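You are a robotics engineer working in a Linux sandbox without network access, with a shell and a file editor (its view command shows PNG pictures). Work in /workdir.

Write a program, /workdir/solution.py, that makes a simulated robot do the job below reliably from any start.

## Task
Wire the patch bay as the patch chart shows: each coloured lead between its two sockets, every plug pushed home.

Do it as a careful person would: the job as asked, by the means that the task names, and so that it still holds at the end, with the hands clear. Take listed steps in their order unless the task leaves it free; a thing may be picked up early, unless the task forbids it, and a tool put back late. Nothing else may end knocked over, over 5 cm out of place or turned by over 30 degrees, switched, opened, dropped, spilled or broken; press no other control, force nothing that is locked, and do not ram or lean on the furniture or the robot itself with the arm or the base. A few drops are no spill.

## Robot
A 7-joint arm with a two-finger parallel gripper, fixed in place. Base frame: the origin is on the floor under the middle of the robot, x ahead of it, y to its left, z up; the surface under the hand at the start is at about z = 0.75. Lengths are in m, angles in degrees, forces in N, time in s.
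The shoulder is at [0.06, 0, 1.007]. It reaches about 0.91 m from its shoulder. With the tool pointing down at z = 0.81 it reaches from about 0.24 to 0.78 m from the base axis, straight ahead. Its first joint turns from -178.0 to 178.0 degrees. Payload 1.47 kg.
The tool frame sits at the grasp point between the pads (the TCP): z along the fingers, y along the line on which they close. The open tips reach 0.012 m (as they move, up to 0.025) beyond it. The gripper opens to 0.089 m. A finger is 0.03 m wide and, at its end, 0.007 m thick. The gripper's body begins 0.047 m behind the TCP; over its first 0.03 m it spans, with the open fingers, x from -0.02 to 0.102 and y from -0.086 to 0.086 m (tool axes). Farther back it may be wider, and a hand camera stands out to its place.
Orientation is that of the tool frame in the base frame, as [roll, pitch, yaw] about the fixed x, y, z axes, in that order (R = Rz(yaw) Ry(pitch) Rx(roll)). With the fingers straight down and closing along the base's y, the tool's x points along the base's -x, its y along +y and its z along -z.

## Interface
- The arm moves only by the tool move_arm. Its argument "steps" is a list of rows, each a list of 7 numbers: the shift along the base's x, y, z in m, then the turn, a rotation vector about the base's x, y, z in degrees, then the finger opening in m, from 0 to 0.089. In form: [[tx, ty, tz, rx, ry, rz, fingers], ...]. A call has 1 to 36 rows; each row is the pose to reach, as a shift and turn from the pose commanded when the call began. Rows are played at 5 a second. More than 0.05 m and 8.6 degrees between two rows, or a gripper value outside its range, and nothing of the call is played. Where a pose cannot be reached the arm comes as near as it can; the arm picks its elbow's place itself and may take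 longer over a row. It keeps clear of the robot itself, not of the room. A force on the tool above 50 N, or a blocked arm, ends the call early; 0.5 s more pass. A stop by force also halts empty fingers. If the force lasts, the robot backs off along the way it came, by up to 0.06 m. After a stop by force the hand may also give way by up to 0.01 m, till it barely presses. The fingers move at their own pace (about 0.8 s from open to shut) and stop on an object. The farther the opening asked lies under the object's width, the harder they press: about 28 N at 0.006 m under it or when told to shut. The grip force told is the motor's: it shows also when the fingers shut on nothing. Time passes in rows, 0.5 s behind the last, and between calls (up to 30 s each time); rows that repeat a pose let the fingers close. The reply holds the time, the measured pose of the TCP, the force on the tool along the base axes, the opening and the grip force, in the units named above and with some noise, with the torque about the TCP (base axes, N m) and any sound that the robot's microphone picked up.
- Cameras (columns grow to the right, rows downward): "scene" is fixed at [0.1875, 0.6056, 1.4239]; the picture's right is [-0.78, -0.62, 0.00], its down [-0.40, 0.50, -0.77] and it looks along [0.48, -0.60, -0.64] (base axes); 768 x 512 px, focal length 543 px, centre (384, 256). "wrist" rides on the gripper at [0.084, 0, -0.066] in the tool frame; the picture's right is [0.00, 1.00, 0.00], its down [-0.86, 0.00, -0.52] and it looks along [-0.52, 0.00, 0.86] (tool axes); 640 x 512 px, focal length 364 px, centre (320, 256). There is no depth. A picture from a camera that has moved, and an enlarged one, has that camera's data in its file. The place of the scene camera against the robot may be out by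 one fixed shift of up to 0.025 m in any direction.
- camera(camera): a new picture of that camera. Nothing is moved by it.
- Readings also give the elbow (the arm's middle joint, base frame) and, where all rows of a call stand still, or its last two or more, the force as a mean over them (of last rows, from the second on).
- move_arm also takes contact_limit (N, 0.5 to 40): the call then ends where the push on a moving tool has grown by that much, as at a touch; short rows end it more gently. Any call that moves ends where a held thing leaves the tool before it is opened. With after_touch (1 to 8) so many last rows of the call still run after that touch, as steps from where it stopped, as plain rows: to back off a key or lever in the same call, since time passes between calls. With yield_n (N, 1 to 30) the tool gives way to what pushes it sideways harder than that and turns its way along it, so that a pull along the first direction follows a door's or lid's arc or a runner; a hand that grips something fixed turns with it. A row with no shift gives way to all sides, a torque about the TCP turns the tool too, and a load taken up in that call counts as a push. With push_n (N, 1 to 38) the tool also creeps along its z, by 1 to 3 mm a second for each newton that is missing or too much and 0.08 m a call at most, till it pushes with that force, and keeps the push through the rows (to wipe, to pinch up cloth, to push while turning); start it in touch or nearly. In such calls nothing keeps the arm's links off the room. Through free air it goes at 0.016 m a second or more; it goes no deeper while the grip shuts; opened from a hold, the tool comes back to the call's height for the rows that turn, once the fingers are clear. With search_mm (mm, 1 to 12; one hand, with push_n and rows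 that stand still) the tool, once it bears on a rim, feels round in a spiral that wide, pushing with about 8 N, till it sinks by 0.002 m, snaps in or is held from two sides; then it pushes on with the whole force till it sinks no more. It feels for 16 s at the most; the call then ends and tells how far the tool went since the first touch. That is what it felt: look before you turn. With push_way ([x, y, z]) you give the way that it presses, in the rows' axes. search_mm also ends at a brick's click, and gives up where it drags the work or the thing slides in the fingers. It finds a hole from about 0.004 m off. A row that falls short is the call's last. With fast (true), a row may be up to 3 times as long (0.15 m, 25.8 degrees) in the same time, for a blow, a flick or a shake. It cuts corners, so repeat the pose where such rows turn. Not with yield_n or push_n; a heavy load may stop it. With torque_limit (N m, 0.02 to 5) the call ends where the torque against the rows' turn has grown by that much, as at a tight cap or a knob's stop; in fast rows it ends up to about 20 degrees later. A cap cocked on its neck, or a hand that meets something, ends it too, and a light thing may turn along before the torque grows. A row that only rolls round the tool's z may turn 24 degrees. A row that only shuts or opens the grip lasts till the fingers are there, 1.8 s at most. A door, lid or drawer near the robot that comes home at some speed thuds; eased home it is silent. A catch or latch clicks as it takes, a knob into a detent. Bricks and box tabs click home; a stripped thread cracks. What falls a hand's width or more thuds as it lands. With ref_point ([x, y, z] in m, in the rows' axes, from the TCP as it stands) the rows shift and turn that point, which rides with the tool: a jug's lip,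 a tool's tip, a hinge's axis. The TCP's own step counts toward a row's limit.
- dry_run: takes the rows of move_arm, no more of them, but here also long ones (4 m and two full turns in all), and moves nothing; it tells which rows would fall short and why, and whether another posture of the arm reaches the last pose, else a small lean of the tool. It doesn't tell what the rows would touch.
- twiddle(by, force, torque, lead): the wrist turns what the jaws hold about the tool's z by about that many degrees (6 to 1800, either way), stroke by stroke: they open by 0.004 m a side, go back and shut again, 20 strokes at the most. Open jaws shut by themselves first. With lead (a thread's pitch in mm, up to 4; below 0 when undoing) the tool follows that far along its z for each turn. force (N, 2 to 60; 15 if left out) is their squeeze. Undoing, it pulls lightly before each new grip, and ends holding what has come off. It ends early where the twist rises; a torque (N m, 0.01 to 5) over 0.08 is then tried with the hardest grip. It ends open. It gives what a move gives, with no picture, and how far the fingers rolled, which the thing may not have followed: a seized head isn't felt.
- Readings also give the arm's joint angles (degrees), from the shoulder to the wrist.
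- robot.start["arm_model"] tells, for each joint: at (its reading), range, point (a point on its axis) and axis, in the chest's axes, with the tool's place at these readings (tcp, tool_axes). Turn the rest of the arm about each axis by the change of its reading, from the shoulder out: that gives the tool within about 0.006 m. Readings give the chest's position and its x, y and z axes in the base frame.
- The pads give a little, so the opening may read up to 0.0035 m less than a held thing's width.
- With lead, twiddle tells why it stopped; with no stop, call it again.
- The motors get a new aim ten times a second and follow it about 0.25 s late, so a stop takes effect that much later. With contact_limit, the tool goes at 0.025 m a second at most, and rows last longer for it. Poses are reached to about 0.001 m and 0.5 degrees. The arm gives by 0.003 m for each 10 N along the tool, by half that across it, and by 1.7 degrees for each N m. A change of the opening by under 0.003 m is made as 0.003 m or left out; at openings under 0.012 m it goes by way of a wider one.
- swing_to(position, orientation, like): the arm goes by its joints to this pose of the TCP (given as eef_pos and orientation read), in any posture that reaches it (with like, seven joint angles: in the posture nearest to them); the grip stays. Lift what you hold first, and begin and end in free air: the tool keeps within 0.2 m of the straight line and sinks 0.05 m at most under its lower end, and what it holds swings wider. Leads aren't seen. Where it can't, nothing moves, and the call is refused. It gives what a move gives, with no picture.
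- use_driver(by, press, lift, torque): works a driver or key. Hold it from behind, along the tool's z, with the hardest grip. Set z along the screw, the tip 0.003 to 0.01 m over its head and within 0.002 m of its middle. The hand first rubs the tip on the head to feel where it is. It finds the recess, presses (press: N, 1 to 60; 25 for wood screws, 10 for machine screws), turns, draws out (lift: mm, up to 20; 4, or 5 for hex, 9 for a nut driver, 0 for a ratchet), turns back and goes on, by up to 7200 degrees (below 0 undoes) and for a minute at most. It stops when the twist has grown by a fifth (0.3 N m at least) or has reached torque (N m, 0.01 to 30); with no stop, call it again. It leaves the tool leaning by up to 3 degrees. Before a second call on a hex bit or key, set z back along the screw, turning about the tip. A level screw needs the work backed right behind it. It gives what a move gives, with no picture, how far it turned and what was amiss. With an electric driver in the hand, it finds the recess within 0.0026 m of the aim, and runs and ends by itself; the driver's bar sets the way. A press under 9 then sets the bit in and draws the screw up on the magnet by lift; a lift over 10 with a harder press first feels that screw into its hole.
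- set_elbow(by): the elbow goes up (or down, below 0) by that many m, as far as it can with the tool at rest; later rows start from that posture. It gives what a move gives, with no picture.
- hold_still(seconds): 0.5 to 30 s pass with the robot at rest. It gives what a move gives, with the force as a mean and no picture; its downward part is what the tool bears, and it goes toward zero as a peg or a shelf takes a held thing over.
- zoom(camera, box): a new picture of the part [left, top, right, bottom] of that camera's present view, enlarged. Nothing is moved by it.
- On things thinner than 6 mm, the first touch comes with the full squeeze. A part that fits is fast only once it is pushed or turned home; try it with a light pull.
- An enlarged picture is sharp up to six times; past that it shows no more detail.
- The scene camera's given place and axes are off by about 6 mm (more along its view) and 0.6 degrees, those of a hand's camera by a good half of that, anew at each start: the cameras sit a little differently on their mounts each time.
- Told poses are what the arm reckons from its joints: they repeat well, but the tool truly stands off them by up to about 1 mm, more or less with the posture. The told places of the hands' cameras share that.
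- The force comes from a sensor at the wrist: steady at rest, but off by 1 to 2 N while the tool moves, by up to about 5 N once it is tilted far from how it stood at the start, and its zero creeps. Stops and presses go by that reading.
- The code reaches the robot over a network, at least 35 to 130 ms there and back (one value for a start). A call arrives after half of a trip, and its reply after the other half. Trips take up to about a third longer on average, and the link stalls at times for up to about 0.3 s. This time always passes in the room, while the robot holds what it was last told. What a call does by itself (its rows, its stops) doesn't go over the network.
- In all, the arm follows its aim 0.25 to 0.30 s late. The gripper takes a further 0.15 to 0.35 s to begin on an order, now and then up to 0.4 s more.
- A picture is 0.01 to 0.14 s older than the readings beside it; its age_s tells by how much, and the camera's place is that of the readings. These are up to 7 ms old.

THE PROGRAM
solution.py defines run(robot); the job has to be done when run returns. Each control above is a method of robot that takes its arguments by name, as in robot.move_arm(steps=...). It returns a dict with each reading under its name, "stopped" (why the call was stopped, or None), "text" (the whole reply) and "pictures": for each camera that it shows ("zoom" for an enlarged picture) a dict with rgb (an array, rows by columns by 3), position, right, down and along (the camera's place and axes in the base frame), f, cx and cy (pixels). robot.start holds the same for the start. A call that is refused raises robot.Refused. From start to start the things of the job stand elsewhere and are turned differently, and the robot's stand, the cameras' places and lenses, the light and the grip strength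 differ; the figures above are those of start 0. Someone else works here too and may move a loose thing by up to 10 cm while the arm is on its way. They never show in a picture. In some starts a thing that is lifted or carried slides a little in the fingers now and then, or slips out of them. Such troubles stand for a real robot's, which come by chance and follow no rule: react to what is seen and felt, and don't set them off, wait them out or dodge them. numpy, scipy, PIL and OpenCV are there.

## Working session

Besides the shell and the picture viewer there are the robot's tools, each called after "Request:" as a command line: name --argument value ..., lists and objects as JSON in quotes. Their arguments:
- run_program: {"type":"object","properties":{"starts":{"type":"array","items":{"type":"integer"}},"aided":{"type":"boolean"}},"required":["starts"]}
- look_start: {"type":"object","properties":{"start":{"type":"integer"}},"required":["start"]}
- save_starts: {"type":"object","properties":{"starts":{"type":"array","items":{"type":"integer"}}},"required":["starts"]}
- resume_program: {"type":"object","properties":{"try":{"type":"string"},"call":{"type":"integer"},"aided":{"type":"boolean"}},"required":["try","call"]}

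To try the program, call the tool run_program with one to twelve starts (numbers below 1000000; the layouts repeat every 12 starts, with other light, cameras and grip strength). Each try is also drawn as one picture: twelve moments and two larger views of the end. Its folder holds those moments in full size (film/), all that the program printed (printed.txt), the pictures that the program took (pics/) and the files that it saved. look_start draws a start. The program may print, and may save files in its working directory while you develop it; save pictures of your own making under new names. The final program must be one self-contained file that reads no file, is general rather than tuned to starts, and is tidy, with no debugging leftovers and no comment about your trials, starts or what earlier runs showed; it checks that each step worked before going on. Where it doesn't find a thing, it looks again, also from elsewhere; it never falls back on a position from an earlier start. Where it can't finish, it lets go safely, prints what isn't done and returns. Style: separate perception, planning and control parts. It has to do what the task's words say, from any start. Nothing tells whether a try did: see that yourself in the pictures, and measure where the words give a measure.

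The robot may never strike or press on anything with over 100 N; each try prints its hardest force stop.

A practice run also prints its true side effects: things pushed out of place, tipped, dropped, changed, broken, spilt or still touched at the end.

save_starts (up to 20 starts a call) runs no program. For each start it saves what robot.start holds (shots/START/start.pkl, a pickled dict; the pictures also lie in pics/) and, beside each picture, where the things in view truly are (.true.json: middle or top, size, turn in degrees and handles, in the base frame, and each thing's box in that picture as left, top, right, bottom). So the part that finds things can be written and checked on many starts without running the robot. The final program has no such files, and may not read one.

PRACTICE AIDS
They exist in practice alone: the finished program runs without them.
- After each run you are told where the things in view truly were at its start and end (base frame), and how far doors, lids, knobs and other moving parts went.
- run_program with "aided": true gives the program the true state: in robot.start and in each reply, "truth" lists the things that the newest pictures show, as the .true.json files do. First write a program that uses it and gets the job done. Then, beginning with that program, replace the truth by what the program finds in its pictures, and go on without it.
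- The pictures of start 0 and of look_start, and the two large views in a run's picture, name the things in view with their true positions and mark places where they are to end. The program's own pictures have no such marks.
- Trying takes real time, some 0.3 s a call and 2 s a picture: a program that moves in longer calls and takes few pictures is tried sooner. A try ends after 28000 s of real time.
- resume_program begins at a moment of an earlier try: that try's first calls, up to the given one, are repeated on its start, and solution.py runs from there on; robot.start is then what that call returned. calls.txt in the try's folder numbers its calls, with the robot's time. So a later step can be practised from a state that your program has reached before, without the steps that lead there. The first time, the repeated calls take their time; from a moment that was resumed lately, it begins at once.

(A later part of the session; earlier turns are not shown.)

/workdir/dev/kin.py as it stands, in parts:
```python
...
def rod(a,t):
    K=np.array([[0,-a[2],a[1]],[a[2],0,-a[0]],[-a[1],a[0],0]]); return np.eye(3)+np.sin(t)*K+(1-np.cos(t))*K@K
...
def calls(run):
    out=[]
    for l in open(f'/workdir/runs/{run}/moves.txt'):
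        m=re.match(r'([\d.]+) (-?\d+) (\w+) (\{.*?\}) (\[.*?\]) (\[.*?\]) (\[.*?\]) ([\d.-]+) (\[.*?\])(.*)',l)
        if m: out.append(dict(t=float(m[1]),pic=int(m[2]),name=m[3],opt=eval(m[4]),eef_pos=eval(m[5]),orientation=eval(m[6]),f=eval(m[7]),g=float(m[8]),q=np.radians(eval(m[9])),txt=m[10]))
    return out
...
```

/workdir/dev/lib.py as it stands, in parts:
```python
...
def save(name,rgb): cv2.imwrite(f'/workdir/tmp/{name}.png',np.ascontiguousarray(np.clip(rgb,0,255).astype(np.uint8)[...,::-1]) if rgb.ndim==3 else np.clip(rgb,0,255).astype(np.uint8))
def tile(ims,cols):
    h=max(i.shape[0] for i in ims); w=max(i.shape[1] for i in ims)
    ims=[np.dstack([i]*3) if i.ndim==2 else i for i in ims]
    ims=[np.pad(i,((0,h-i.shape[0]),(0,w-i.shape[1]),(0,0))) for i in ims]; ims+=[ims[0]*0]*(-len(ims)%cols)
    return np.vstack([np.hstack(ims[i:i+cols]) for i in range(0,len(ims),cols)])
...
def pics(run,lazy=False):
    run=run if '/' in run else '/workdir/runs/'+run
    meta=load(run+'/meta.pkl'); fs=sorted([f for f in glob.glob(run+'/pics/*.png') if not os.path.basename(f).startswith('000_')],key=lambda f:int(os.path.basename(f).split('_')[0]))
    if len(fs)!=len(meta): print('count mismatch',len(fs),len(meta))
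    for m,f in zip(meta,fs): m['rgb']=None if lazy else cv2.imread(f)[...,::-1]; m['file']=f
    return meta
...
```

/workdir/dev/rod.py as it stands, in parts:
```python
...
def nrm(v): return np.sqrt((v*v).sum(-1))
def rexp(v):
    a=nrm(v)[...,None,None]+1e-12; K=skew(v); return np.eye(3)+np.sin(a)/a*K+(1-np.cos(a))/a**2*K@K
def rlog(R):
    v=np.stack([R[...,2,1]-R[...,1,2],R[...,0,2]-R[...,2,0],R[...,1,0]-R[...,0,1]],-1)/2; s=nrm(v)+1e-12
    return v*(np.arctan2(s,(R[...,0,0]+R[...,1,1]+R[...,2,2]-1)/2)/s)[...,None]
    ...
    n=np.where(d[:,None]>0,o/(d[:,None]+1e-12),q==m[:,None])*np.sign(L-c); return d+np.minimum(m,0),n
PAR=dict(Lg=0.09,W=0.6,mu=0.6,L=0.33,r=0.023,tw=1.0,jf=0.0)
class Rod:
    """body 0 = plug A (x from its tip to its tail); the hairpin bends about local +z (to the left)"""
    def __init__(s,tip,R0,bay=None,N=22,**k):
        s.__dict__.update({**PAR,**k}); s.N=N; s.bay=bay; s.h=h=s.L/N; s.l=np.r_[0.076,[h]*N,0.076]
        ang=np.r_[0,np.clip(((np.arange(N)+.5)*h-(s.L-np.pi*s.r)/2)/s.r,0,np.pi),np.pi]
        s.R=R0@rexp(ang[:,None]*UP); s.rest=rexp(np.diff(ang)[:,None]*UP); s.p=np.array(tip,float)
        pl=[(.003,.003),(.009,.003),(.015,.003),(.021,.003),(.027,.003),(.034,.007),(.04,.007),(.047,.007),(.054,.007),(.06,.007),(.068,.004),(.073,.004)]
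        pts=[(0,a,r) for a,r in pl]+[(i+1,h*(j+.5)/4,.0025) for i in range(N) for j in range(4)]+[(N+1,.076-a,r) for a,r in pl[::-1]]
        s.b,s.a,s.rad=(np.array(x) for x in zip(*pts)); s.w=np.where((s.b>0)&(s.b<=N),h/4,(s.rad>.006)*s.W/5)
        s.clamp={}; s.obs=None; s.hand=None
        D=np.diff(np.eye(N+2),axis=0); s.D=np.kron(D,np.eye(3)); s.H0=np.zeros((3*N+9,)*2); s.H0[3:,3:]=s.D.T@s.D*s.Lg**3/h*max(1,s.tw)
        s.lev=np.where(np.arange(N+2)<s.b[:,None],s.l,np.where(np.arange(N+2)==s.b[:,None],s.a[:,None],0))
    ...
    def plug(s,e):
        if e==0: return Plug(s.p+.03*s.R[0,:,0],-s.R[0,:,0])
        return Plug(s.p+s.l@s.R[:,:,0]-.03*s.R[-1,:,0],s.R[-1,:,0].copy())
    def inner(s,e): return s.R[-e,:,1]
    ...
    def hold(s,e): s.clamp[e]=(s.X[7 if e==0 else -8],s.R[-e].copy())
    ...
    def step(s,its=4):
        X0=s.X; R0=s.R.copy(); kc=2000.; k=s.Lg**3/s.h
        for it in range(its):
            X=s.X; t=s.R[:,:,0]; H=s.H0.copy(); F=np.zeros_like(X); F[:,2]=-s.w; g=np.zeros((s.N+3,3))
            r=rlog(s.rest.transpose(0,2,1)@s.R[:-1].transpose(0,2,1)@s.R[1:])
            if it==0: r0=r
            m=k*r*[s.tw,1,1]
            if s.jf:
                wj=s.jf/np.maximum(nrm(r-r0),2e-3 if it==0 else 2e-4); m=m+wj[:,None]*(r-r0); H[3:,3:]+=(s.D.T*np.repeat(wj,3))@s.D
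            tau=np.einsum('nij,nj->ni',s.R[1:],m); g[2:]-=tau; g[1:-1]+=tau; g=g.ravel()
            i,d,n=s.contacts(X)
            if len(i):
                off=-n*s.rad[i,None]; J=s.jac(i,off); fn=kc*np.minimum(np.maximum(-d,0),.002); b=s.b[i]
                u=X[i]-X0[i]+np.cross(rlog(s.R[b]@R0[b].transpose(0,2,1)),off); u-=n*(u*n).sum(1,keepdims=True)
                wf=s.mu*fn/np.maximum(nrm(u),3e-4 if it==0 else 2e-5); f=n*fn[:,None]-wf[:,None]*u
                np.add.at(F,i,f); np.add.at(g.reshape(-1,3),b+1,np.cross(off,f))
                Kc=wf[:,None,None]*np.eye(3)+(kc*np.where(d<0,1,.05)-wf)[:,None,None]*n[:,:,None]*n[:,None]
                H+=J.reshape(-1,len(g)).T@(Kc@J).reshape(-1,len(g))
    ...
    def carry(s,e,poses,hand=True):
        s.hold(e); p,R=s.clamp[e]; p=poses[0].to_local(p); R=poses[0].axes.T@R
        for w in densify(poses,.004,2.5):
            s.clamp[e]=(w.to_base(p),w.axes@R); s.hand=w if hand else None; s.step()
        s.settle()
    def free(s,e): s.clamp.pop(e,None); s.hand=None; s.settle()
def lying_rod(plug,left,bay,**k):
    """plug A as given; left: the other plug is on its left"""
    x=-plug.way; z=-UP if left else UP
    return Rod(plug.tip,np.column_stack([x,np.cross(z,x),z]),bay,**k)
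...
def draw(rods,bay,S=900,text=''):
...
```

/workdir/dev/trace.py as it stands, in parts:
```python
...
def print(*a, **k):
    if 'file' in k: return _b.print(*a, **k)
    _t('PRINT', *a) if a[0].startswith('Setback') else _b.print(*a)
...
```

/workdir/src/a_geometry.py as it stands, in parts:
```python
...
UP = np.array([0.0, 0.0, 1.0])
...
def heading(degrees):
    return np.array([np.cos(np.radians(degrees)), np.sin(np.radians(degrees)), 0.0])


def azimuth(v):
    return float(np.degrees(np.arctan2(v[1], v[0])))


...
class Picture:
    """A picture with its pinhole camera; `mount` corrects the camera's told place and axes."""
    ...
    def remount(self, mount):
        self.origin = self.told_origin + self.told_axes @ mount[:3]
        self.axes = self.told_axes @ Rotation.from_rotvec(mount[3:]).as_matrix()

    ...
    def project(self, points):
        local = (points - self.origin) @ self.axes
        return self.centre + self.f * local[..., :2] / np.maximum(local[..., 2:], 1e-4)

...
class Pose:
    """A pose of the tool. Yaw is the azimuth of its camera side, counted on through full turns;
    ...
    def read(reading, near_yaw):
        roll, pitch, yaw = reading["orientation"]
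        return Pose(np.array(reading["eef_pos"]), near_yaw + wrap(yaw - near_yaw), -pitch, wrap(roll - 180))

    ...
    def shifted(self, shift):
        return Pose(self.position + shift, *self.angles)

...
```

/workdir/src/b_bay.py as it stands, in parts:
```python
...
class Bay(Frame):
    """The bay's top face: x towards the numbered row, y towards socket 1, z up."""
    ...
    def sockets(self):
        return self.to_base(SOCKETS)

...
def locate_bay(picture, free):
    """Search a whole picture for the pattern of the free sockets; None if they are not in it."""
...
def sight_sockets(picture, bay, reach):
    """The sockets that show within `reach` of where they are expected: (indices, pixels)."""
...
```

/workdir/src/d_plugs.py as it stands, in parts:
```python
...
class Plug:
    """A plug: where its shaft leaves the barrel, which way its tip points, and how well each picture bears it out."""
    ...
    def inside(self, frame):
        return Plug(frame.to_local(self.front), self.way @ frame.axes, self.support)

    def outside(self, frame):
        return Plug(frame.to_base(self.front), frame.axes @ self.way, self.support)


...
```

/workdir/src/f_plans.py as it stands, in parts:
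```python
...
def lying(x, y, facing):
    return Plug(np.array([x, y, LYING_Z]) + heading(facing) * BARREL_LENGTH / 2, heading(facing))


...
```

View /workdir/tmp/v.png

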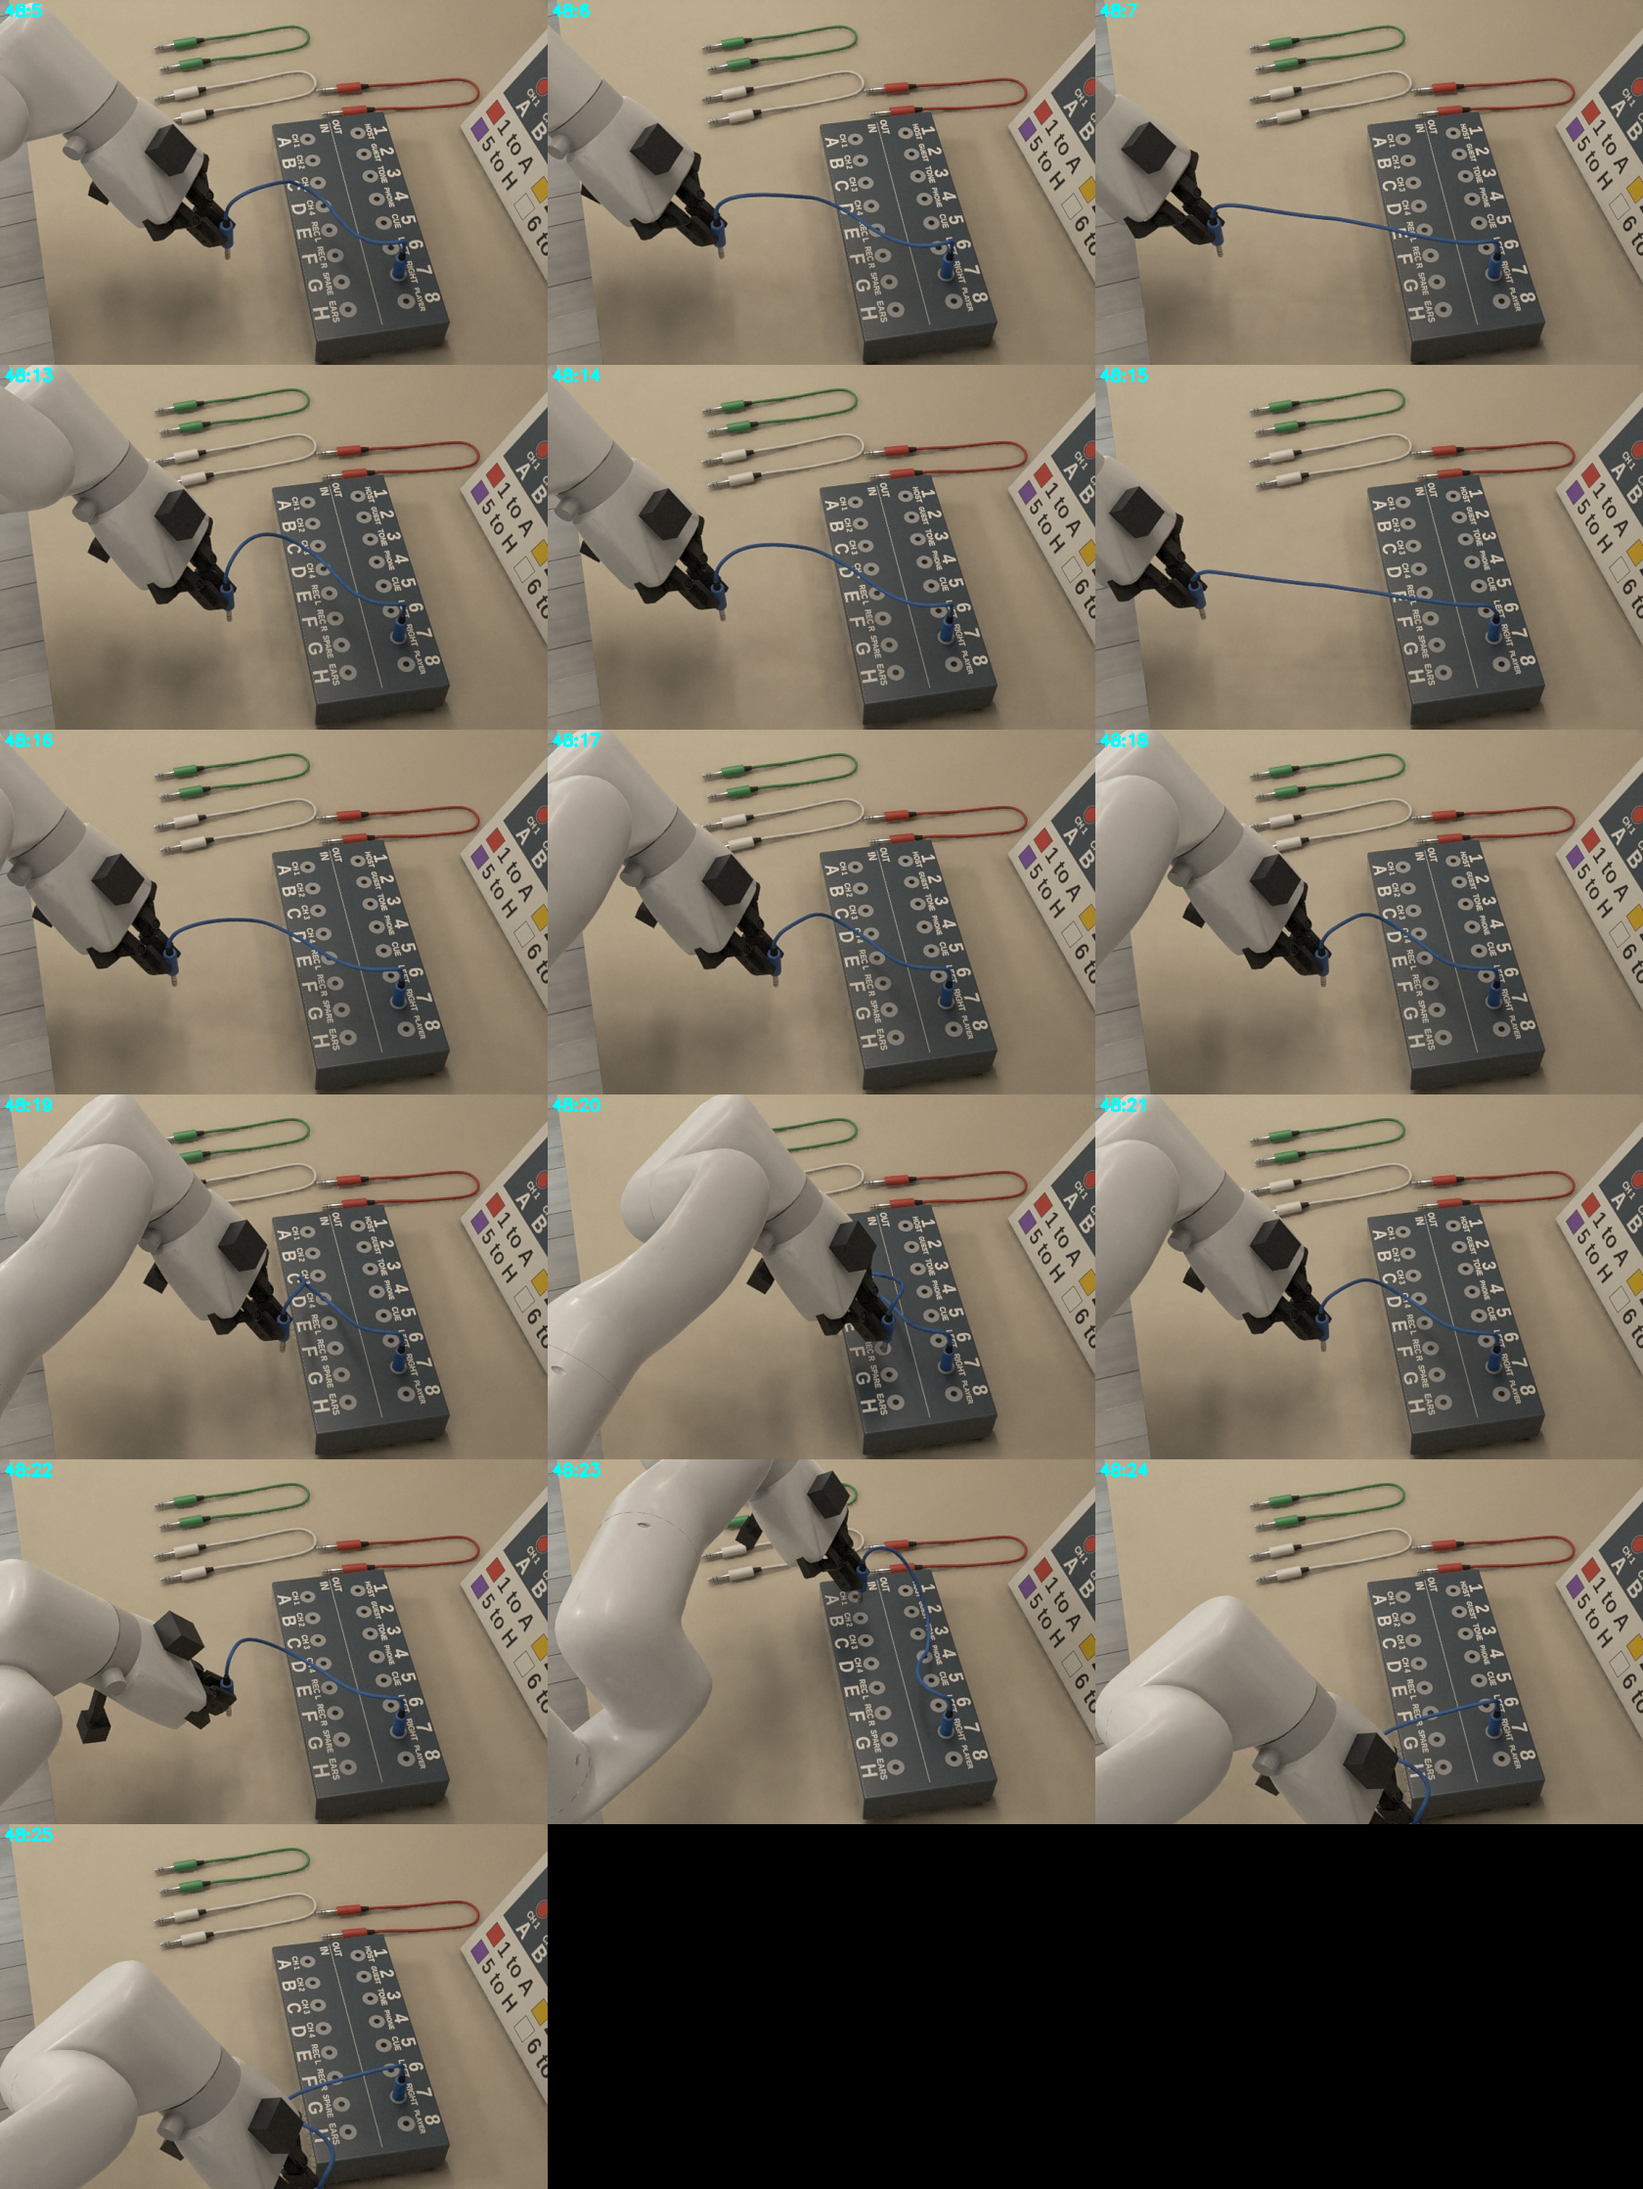

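```bash
cd /workdir && cat > tmp/r2.py <<'E'
exec(open('/workdir/dev/rod.py').read())
import time,copy
from multiprocessing import Pool
run='022_start48'; M=pics(run); C=calls(run); bay=Bay(*M[5]['bay']); M3=pics('023_start48')
P=Picture(M[6]); b2=locate_bay(P,list(range(16))); idx,px=sight_sockets(P,b2,0.01)
def f(x): P.remount(x); return np.r_[(P.project(bay.sockets[idx])-px).ravel(),x/[.02,.02,.02,.01,.01,.01]]
mount=least_squares(f,np.zeros(6),loss='soft_l1').x
g=Pose.read(C[10],151); held=Plug(np.array([.3837,-.0236,.757]),heading(151)).inside(g)
poses={}; cur=g
for c in C[11:]: cur=Pose.read(c,cur.yaw); poses[c['pic']+1]=cur
seq=[(M3[6],poses[6].shifted(.06*heading(163.2)))]+[(M[i],poses[i]) for i in range(6,17)]
use=[0,1,2,3,4,6,7,8,11]
def mask(m):
    x=cv2.GaussianBlur(m['rgb'].astype(np.float32),(0,0),1); k=(x[...,2]>1.3*x[...,0]+4)&(x[...,2]>1.17*x[...,1]); k[:,620:]=0; k[:,:120]=0; return k
TR=[cKDTree(np.argwhere(mask(m))[::3,::-1]) for m,_ in seq]
def sim(al,be,**k):
    hole=bay.sockets[6]; n=heading(163); r=Rod(hole-.03*UP,np.column_stack([UP,n,np.cross(UP,n)]),bay,**k); r.hold(0)
    B=r.plug(1); T=held.outside(seq[0][1]); r.w=r.w*1e-3
    r.carry(1,[Pose(B.front,0),Pose(T.front,0)],False); r.w=r.w*1e3
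    r.carry(1,[Pose(T.front,0),Pose(T.front,be)],False); r.carry(0,[Pose(hole,0),Pose(hole,al)],False)
    out=[r.X]
    for (_,a),(_,b) in zip(seq,seq[1:]): r.carry(1,[a,b]); out.append(r.X)
    return out
def cost(k):
    o=sim(**k); c=[]
    for i in use:
        px=Picture(seq[i][0],mount).project(o[i]); c.append(np.minimum(cKDTree(px).query(TR[i].data)[0],40).mean())
    return np.mean(c),k
if __name__=='__main__':
    if sys.argv[1]=='fit':
        rng=np.random.default_rng(1); t=time.time(); res=[]
        with Pool(2) as p:
            while time.time()-t<520:
                if len(res)<100: ks=[dict(al=rng.uniform(-200,360),be=rng.uniform(-270,270),Lg=np.exp(rng.uniform(np.log(.06),np.log(.2))),tw=np.exp(rng.uniform(-2,1)),L=.33,r=.023) for _ in range(20)]
                else:
                    ks=[]
                    for _ in range(20):
                        k=dict(res[rng.integers(4)][1]); k['al']+=rng.normal()*25; k['be']+=rng.normal()*25; k['Lg']*=np.exp(rng.normal()*.15); k['tw']*=np.exp(rng.normal()*.3); k['L']+=rng.normal()*.006; ks.append(k)
                res=sorted(res+p.map(cost,ks),key=lambda x:x[0])
        print(len(res))
        for c,k in res[:12]: print(round(c,2),{a:round(float(b),3) for a,b in k.items()})
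        ks=[k for _,k in res[:2]]
    else: ks=eval(sys.argv[1])
    outs=[sim(**k) for k in ks]; ims=[]
    for i in use:
        P=Picture(seq[i][0],mount); im=(255*(P.rgb/255.)**.7).astype(np.uint8); im[mask(seq[i][0])]=(0,0,255)
        for o,c in zip(outs,[(255,0,0),(0,255,0),(255,255,0),(255,0,255)]): cv2.polylines(im,[np.int32(P.project(o[i])*16)],False,c,1,cv2.LINE_AA,4)
        ims.append(im[150:500,150:650])
    save('v',tile(ims,3))
E
python3 tmp/r2.py fit
```

```text
240
9.28 {'al': 237.925, 'be': -44.664, 'Lg': 0.076, 'tw': 1.759, 'L': 0.336, 'r': 0.023}
9.31 {'al': 234.56, 'be': -49.252, 'Lg': 0.083, 'tw': 2.004, 'L': 0.336, 'r': 0.023}
9.31 {'al': 237.024, 'be': -54.637, 'Lg': 0.083, 'tw': 2.188, 'L': 0.34, 'r': 0.023}
9.32 {'al': 222.271, 'be': -84.371, 'Lg': 0.091, 'tw': 3.386, 'L': 0.325, 'r': 0.023}
9.37 {'al': 257.74, 'be': -32.154, 'Lg': 0.085, 'tw': 2.321, 'L': 0.342, 'r': 0.023}
9.41 {'al': 238.324, 'be': -33.105, 'Lg': 0.074, 'tw': 1.721, 'L': 0.345, 'r': 0.023}
9.43 {'al': 235.118, 'be': -57.312, 'Lg': 0.097, 'tw': 2.177, 'L': 0.325, 'r': 0.023}
9.44 {'al': 231.019, 'be': -75.393, 'Lg': 0.082, 'tw': 2.503, 'L': 0.329, 'r': 0.023}
9.45 {'al': 238.978, 'be': -79.361, 'Lg': 0.093, 'tw': 2.828, 'L': 0.329, 'r': 0.023}
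9.46 {'al': 258.508, 'be': -46.814, 'Lg': 0.102, 'tw': 2.067, 'L': 0.33, 'r': 0.023}
9.47 {'al': 230.584, 'be': -70.775, 'Lg': 0.084, 'tw': 2.87, 'L': 0.343, 'r': 0.023}
9.48 {'al': 218.802, 'be': -62.484, 'Lg': 0.071, 'tw': 2.666, 'L': 0.339, 'r': 0.023}
```

View /workdir/tmp/v.png

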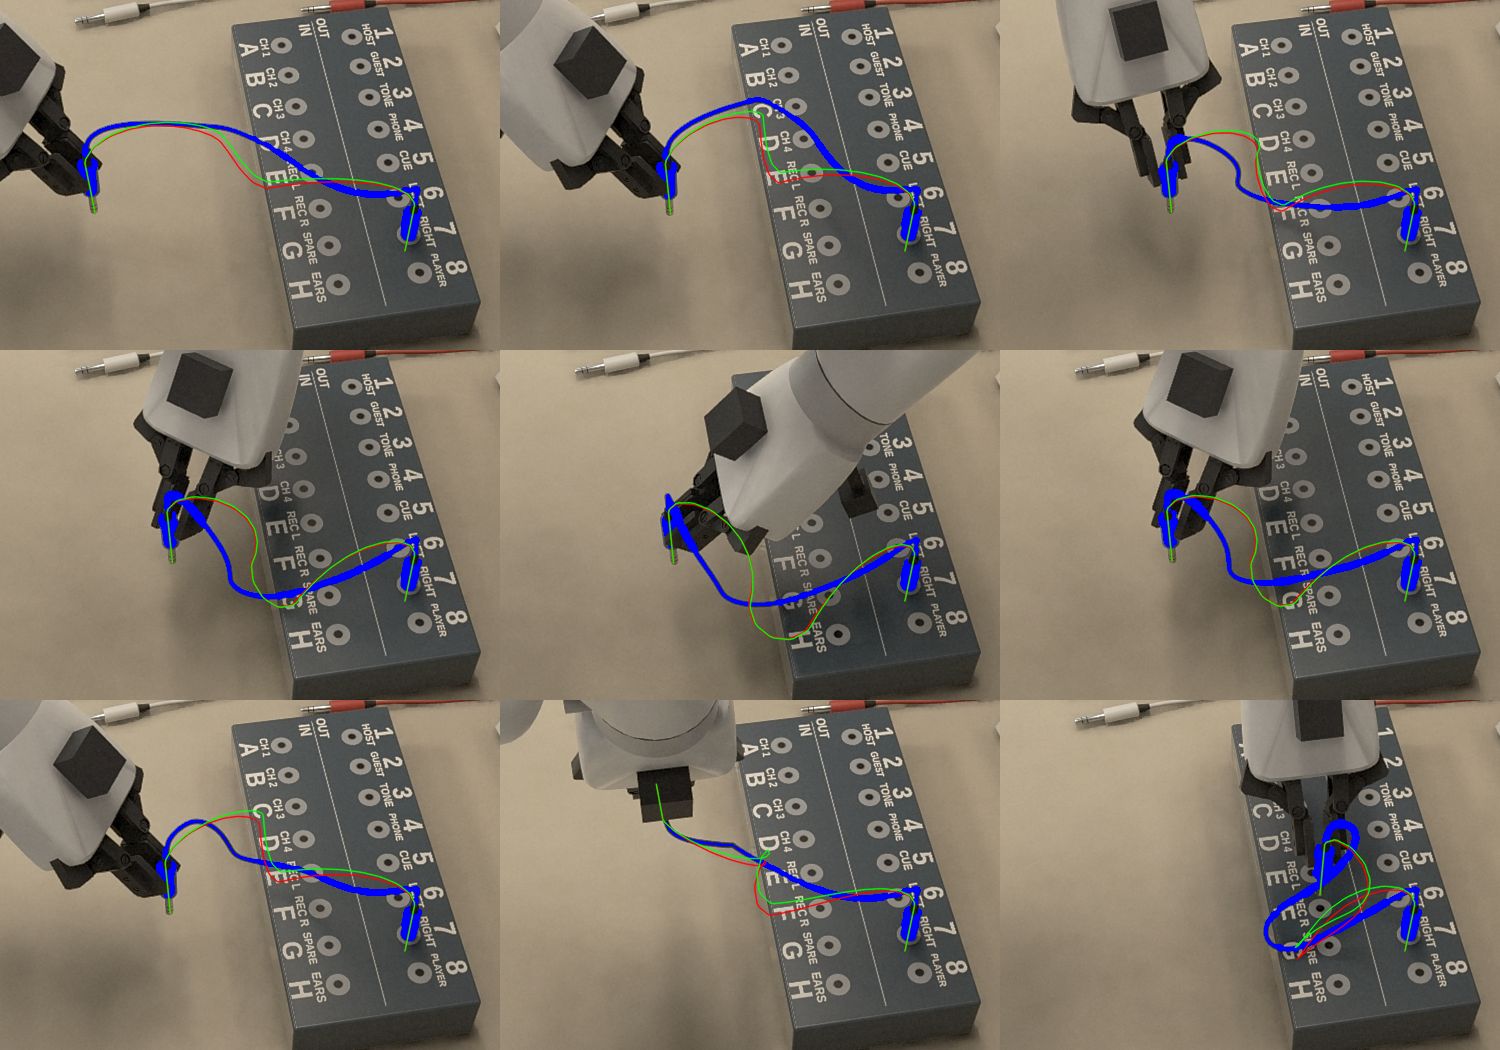

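```bash
cd /workdir && python3 - <<'E'
import re
s=open('dev/rod.py').read()
s=s.replace("tw=1.0,jf=0.0)","tw=1.0,jf=0.0,rf=1.0)").replace("s.rest=rexp(np.diff(ang)[:,None]*UP)","s.rest=rexp(s.rf*np.diff(ang)[:,None]*UP)").replace("wj=s.jf/np","wj=s.jf*s.Lg**3/np")
open('dev/rod.py','w').write(s)
s=open('tmp/r2.py').read()
s=s.replace("al=rng.uniform(-200,360),be=rng.uniform(-270,270),Lg=np.exp(rng.uniform(np.log(.06),np.log(.2))),tw=np.exp(rng.uniform(-2,1)),L=.33,r=.023","al=rng.uniform(150,260),be=rng.uniform(-150,60),Lg=np.exp(rng.uniform(np.log(.06),np.log(.14))),tw=np.exp(rng.uniform(-.5,2)),L=.33,r=.023,rf=rng.uniform(0,1),jf=rng.uniform(0,15)")
s=s.replace("k['L']+=","k['rf']=np.clip(k['rf']+rng.normal()*.15,0,1); k['jf']*=np.exp(rng.normal()*.3); k['L']+=").replace("len(res)<100","len(res)<60").replace("*25","*15")
open('tmp/r2.py','w').write(s)
E
python3 tmp/r2.py fit
```

```text
200
8.17 {'al': 218.235, 'be': -97.496, 'Lg': 0.084, 'tw': 6.472, 'L': 0.33, 'r': 0.023, 'rf': 0.649, 'jf': 8.774}
8.52 {'al': 222.885, 'be': -87.155, 'Lg': 0.08, 'tw': 8.624, 'L': 0.335, 'r': 0.023, 'rf': 0.607, 'jf': 7.103}
8.61 {'al': 206.904, 'be': -81.698, 'Lg': 0.08, 'tw': 5.298, 'L': 0.323, 'r': 0.023, 'rf': 0.67, 'jf': 5.738}
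8.69 {'al': 224.937, 'be': -79.516, 'Lg': 0.088, 'tw': 5.386, 'L': 0.321, 'r': 0.023, 'rf': 0.591, 'jf': 9.29}
8.74 {'al': 198.752, 'be': -112.561, 'Lg': 0.072, 'tw': 6.928, 'L': 0.325, 'r': 0.023, 'rf': 0.654, 'jf': 9.451}
8.75 {'al': 217.161, 'be': -79.729, 'Lg': 0.077, 'tw': 4.343, 'L': 0.315, 'r': 0.023, 'rf': 0.905, 'jf': 3.064}
8.78 {'al': 224.961, 'be': -81.425, 'Lg': 0.071, 'tw': 5.635, 'L': 0.318, 'r': 0.023, 'rf': 0.688, 'jf': 7.321}
8.89 {'al': 233.6, 'be': -84.831, 'Lg': 0.085, 'tw': 4.836, 'L': 0.321, 'r': 0.023, 'rf': 0.541, 'jf': 4.497}
8.9 {'al': 225.834, 'be': -97.435, 'Lg': 0.084, 'tw': 6.542, 'L': 0.323, 'r': 0.023, 'rf': 0.872, 'jf': 6.595}
8.91 {'al': 215.512, 'be': -67.621, 'Lg': 0.066, 'tw': 5.174, 'L': 0.326, 'r': 0.023, 'rf': 0.733, 'jf': 2.701}
9.0 {'al': 227.762, 'be': -81.888, 'Lg': 0.097, 'tw': 8.549, 'L': 0.311, 'r': 0.023, 'rf': 0.697, 'jf': 6.431}
9.0 {'al': 221.828, 'be': -104.963, 'Lg': 0.087, 'tw': 6.211, 'L': 0.336, 'r': 0.023, 'rf': 0.759, 'jf': 5.59}
```

View /workdir/tmp/v.png

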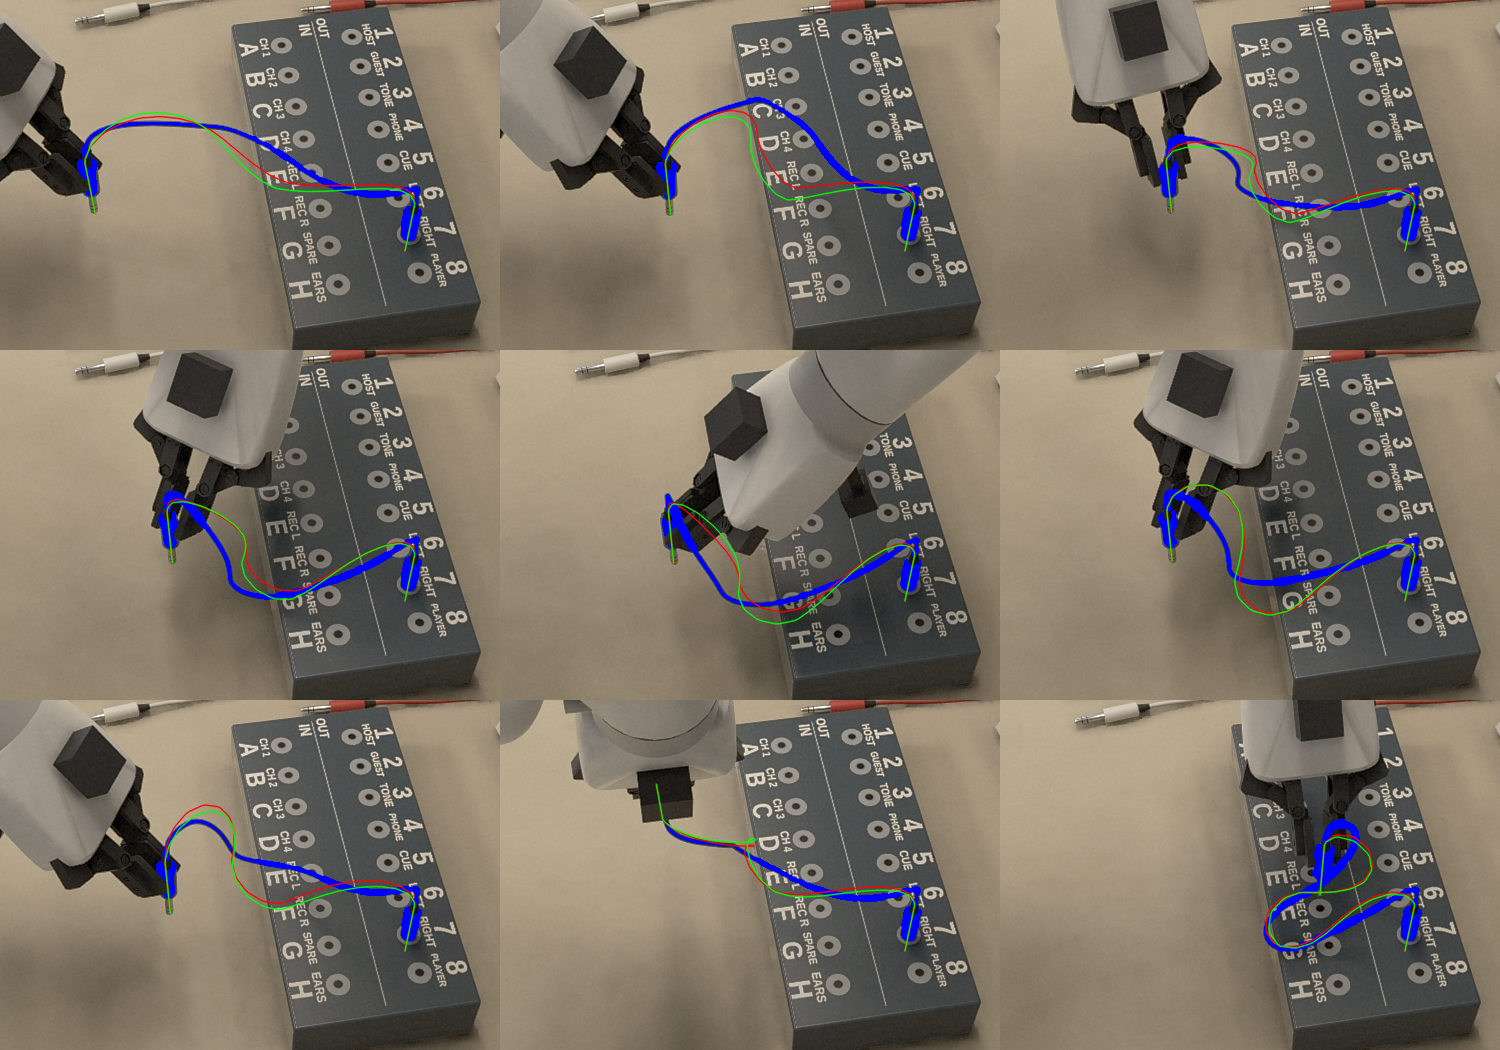

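```bash
cd /workdir && python3 - <<'E'
s=open('dev/rod.py').read()
s=s.replace("s.H0[3:,3:]=s.D.T@s.D*s.Lg**3/h*max(1,s.tw)","s.D3=s.D.reshape(N+1,3,-1)")
s=s.replace("""            if s.jf:
                wj=s.jf*s.Lg**3/np.maximum(nrm(r-r0),2e-3 if it==0 else 2e-4); m=m+wj[:,None]*(r-r0); H[3:,3:]+=(s.D.T*np.repeat(wj,3))@s.D
            tau=np.einsum('nij,nj->ni',s.R[1:],m);""","""            wj=s.jf*s.Lg**3/np.maximum(nrm(r-r0),5e-3 if it==0 else 2e-4); m=m+wj[:,None]*(r-r0); tm=Rm[:,:,0]
            H[3:,3:]+=s.D.T@(((k+wj)[:,None,None]*np.eye(3)+k*(s.tw-1)*tm[:,:,None]*tm[:,None])@s.D3).reshape(s.D.shape)
            tau=np.einsum('nij,nj->ni',Rm,m);""")
s=s.replace("r=rlog(s.rest.transpose(0,2,1)@s.R[:-1].transpose(0,2,1)@s.R[1:])","r=rlog(s.R[:-1].transpose(0,2,1)@s.R[1:]); Rm=s.R[:-1]@rexp(r/2); r=r-s.rest")
s=s.replace("s.rest=rexp(s.rf*np.diff(ang)[:,None]*UP)","s.rest=s.rf*np.diff(ang)[:,None]*UP")
open('dev/rod.py','w').write(s)
s=open('tmp/r2.py').read()
s=s.replace("c.append(np.minimum(cKDTree(px).query(TR[i].data)[0],40).mean())","c.append(np.minimum(cKDTree(px).query(TR[i].data)[0],40).mean()/2+np.minimum(TR[i].query(px[12:-12])[0],40).mean()/2)")
s=s.replace("tw=np.exp(rng.uniform(-.5,2)),L=.33,r=.023,rf=rng.uniform(0,1),jf=rng.uniform(0,15)","tw=np.exp(rng.uniform(0,3)),L=rng.uniform(.29,.32),r=.023,rf=rng.uniform(0.3,1),jf=rng.uniform(1,12)").replace("be=rng.uniform(-150,60)","be=rng.uniform(-130,-20)")
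open('tmp/r2.py','w').write(s)
E
python3 tmp/r2.py fit
```

```text
220
9.01 {'al': 186.762, 'be': -105.97, 'Lg': 0.073, 'tw': 6.188, 'L': 0.309, 'r': 0.023, 'rf': 0.656, 'jf': 2.001}
9.1 {'al': 200.532, 'be': -96.796, 'Lg': 0.075, 'tw': 6.215, 'L': 0.321, 'r': 0.023, 'rf': 0.657, 'jf': 0.984}
9.13 {'al': 186.767, 'be': -110.614, 'Lg': 0.066, 'tw': 6.485, 'L': 0.304, 'r': 0.023, 'rf': 0.594, 'jf': 1.822}
9.14 {'al': 201.259, 'be': -105.866, 'Lg': 0.085, 'tw': 9.735, 'L': 0.313, 'r': 0.023, 'rf': 0.695, 'jf': 1.123}
9.18 {'al': 200.95, 'be': -116.659, 'Lg': 0.072, 'tw': 7.581, 'L': 0.305, 'r': 0.023, 'rf': 0.604, 'jf': 2.407}
9.29 {'al': 211.651, 'be': -91.979, 'Lg': 0.077, 'tw': 21.48, 'L': 0.315, 'r': 0.023, 'rf': 0.478, 'jf': 0.903}
9.33 {'al': 205.909, 'be': -95.524, 'Lg': 0.08, 'tw': 12.972, 'L': 0.318, 'r': 0.023, 'rf': 0.653, 'jf': 0.909}
9.36 {'al': 211.958, 'be': -106.444, 'Lg': 0.078, 'tw': 3.946, 'L': 0.29, 'r': 0.023, 'rf': 0.694, 'jf': 11.769}
9.42 {'al': 228.53, 'be': -101.359, 'Lg': 0.081, 'tw': 6.755, 'L': 0.286, 'r': 0.023, 'rf': 0.678, 'jf': 8.785}
9.45 {'al': 207.982, 'be': -108.93, 'Lg': 0.068, 'tw': 8.591, 'L': 0.3, 'r': 0.023, 'rf': 0.466, 'jf': 1.377}
9.49 {'al': 193.564, 'be': -73.185, 'Lg': 0.068, 'tw': 9.767, 'L': 0.318, 'r': 0.023, 'rf': 0.484, 'jf': 1.168}
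9.5 {'al': 187.142, 'be': -118.546, 'Lg': 0.09, 'tw': 7.925, 'L': 0.318, 'r': 0.023, 'rf': 0.734, 'jf': 0.633}
```

View /workdir/tmp/v.png

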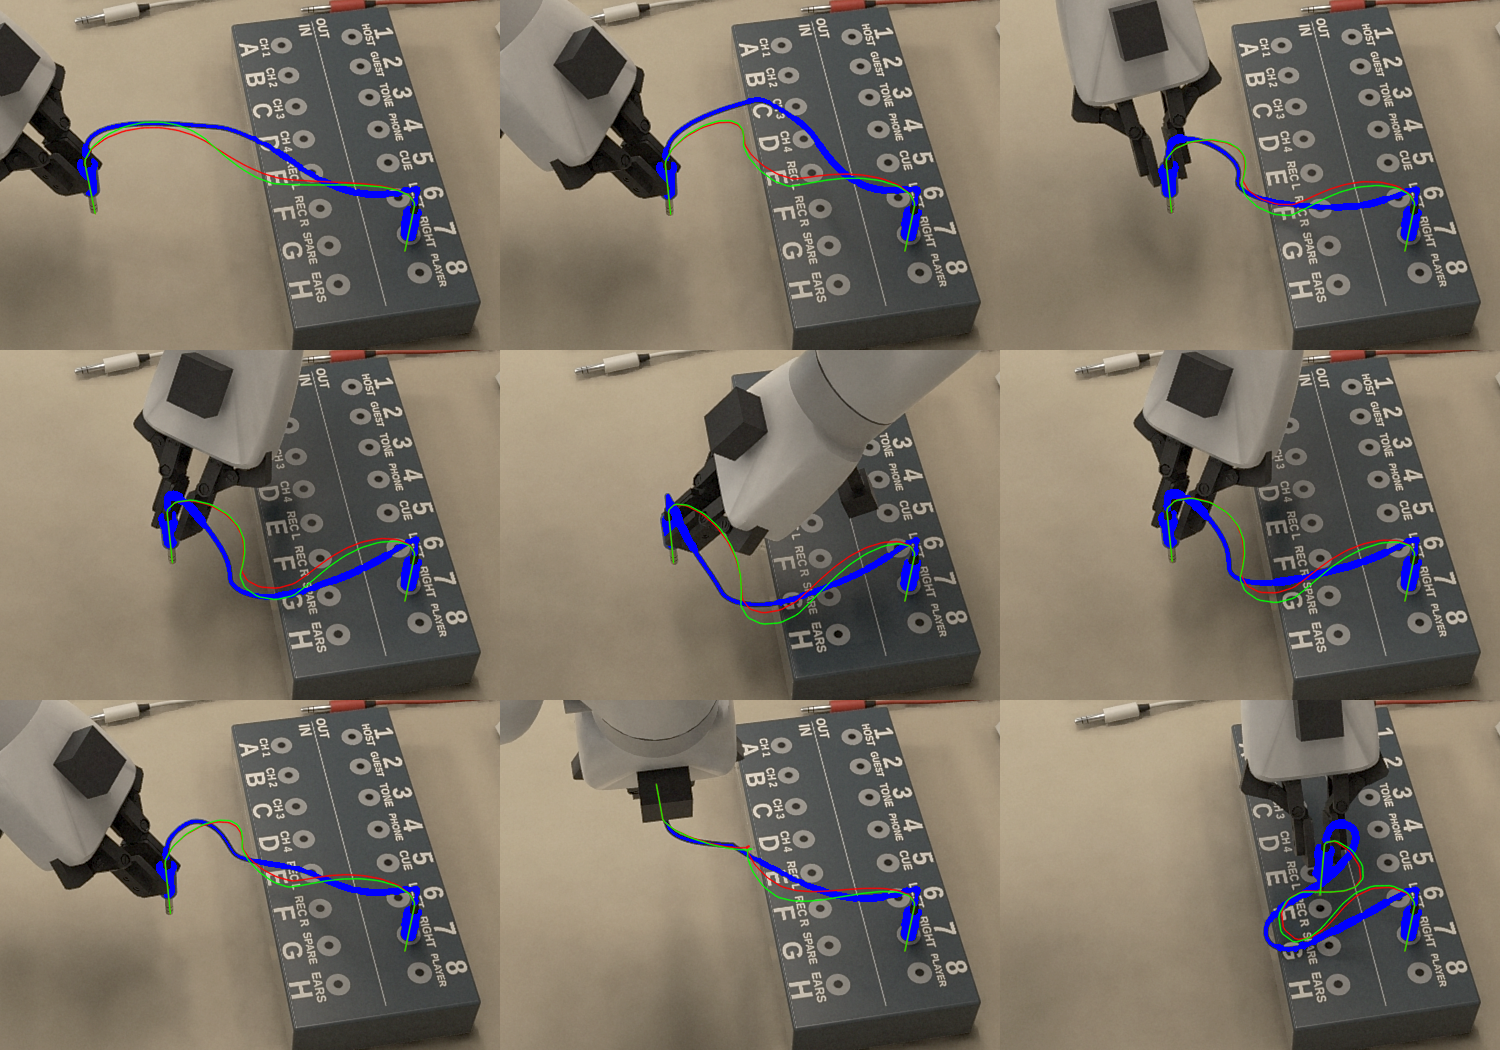

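```bash
cd /workdir && sed -i 's/^PAR=dict.*/PAR=dict(Lg=0.075,W=0.7,mu=0.7,L=0.325,r=0.023,tw=8.0,jf=1.5,rf=0.8)/' dev/rod.py && cat > tmp/r3.py <<'E'
exec(open('/workdir/dev/rod.py').read())
from multiprocessing import Pool
bay=Bay(np.array([.6,0,.805]),np.eye(3))
def sim(a):
    path,k=a
    A=lying(.45,.0,90); r=lying_rod(A,True,None,**k); m=A.middle
    top=Pose(m+[*path[0][:2],.43],90); r.carry(0,[Pose(m,90),top],False); B=r.plug(1); hang=(B.tip-top.position,B.way); r.bay=bay
    r.carry(0,[top]+[Pose(m+p,90) for p in path]+[Pose(m,90)],False); r.free(0); B=r.plug(1); A=r.plug(0)
    print(k,hang,A.middle-m,round(azimuth(A.way)),B.middle-m,round(azimuth(B.way)),r.inner(0))
    return draw([r],bay,500)
paths=[[(0,0,.36)],[(-.05,.02,.36),(-.02,-.08,.22),(0,-.08,.12),(0,-.03,.05)],[(-.08,.06,.36),(-.04,-.04,.28),(0,-.1,.16),(0,-.04,.08)]]
ks=[{},dict(rf=1),dict(rf=.6),dict(W=.3),dict(W=1.5,Lg=.09),dict(jf=8)]
with Pool(2) as p: ims=p.map(sim,[(q,k) for q in paths for k in ks],1)
save('v',tile(ims,6))
E
time python3 tmp/r3.py
```

```text
{'rf': 1} (array([-0.003 , -0.0507, -0.391 ]), array([-0.0104,  0.0071, -0.9999])) [-0.0044 -0.0012 -0.0001] 109 [ 0.0077 -0.1005 -0.0001] 91 [-0.5683 -0.1998 -0.7982]
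{'W': 0.3} (array([-0.0074, -0.059 , -0.3863]), array([-0.0263,  0.014 , -0.9996])) [-0.0057 -0.0005 -0.    ] 113 [ 0.0074 -0.1044  0.0002] 117 [-0.4924 -0.2137 -0.8438]
{'W': 1.5, 'Lg': 0.09} (array([-0.0017, -0.0502, -0.3933]), array([-0.0077,  0.0056, -1.    ])) [-0.0032 -0.0006 -0.0001] 109 [ 0.0155 -0.0983 -0.0002] 92 [-0.6885 -0.2376 -0.6852]
{} (array([-0.0022, -0.0505, -0.3925]), array([-0.006 ,  0.0091, -0.9999])) [-0.0005 -0.0002 -0.0001] 98 [-0.0238 -0.076  -0.0001] 85 [-0.9888 -0.1402  0.0507]
{'rf': 0.6} (array([-0.0018, -0.0505, -0.3938]), array([-0.0059,  0.0094, -0.9999])) [-0.0005 -0.0002 -0.0001] 100 [-0.0228 -0.076  -0.0001] 84 [-0.9829 -0.1743  0.0595]
{'W': 1.5, 'Lg': 0.09} (array([-0.0014, -0.05  , -0.3932]), array([-0.0049,  0.0077, -1.    ])) [ 0.0003 -0.     -0.0002] 93 [-0.022  -0.0744 -0.0002] 93 [-0.9973 -0.0479  0.0562]
{'rf': 1} (array([-0.0022, -0.0506, -0.3903]), array([-0.002 ,  0.0089, -1.    ])) [ 0.     -0.     -0.0001] 91 [-0.0497 -0.033  -0.0001] 104 [-0.9996 -0.0217  0.0176]
{'rf': 0.6} (array([-0.0013, -0.0506, -0.3933]), array([-0.0003,  0.0094, -1.    ])) [-0.0005  0.     -0.0001] 101 [-0.0482 -0.0326 -0.0001] 102 [-0.9818 -0.1854  0.0407]
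{'W': 1.5, 'Lg': 0.09} (array([-0.0009, -0.0499, -0.3929]), array([-0.001 ,  0.0076, -1.    ])) [ 0.0001 -0.     -0.0002] 94 [-0.0475 -0.0314 -0.0002] 105 [-0.9975 -0.0622  0.033 ]
{} (array([-0.0025, -0.0507, -0.3925]), array([-0.0093,  0.0073, -0.9999])) [-0.0044 -0.0007 -0.0001] 110 [ 0.0109 -0.1002 -0.0001] 89 [-0.5536 -0.1995 -0.8085]
{'rf': 0.6} (array([-0.0022, -0.0507, -0.3938]), array([-0.0102,  0.0074, -0.9999])) [-0.0038 -0.0006 -0.0001] 109 [ 0.0127 -0.0999 -0.0001] 91 [-0.6302 -0.2199 -0.7447]
{'jf': 8} (array([-0.0059, -0.048 , -0.3917]), array([-0.0459,  0.0404, -0.9981])) [-0.0027 -0.0001 -0.0001] 101 [ 0.0206 -0.092  -0.0001] 98 [-0.9054 -0.172  -0.3882]
{'rf': 1} (array([-0.0027, -0.0505, -0.3909]), array([-0.0069,  0.0089, -0.9999])) [-0.0005 -0.0003 -0.0001] 98 [-0.0248 -0.0762 -0.0001] 86 [-0.9903 -0.1314  0.0451]
{'W': 0.3} (array([-0.0069, -0.0587, -0.3857]), array([-0.018 ,  0.0174, -0.9997])) [-0.0019 -0.0007  0.    ] 102 [-0.028  -0.0845 -0.    ] 81 [-0.9758 -0.2158  0.0344]
{'jf': 8} (array([-0.0045, -0.0473, -0.3909]), array([-0.0319,  0.0544, -0.998 ])) [ 0.0008 -0.0001 -0.0001] 92 [-0.0223 -0.0735 -0.0001] 85 [-0.9909 -0.0342  0.13  ]
{} (array([-0.0018, -0.0506, -0.392 ]), array([-0.0014,  0.0092, -1.    ])) [-0.0002 -0.     -0.0001] 95 [-0.0489 -0.0328 -0.0001] 103 [-0.9964 -0.0812  0.0254]
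{'W': 0.3} (array([-0.0062, -0.0587, -0.3855]), array([-0.0105,  0.0164, -0.9998])) [-0.0013 -0.0002 -0.    ] 99 [-0.0541 -0.0416 -0.    ] 100 [-0.9865 -0.163   0.0139]
{'jf': 8} (array([-0.0022, -0.0481, -0.3898]), array([-0.0185,  0.0629, -0.9978])) [ 0.0006  0.     -0.0001] 91 [-0.0503 -0.0317 -0.0001] 98 [-0.9953 -0.0158  0.0953]
real	0m18.130s
user	0m34.229s
sys	0m0.283s
```

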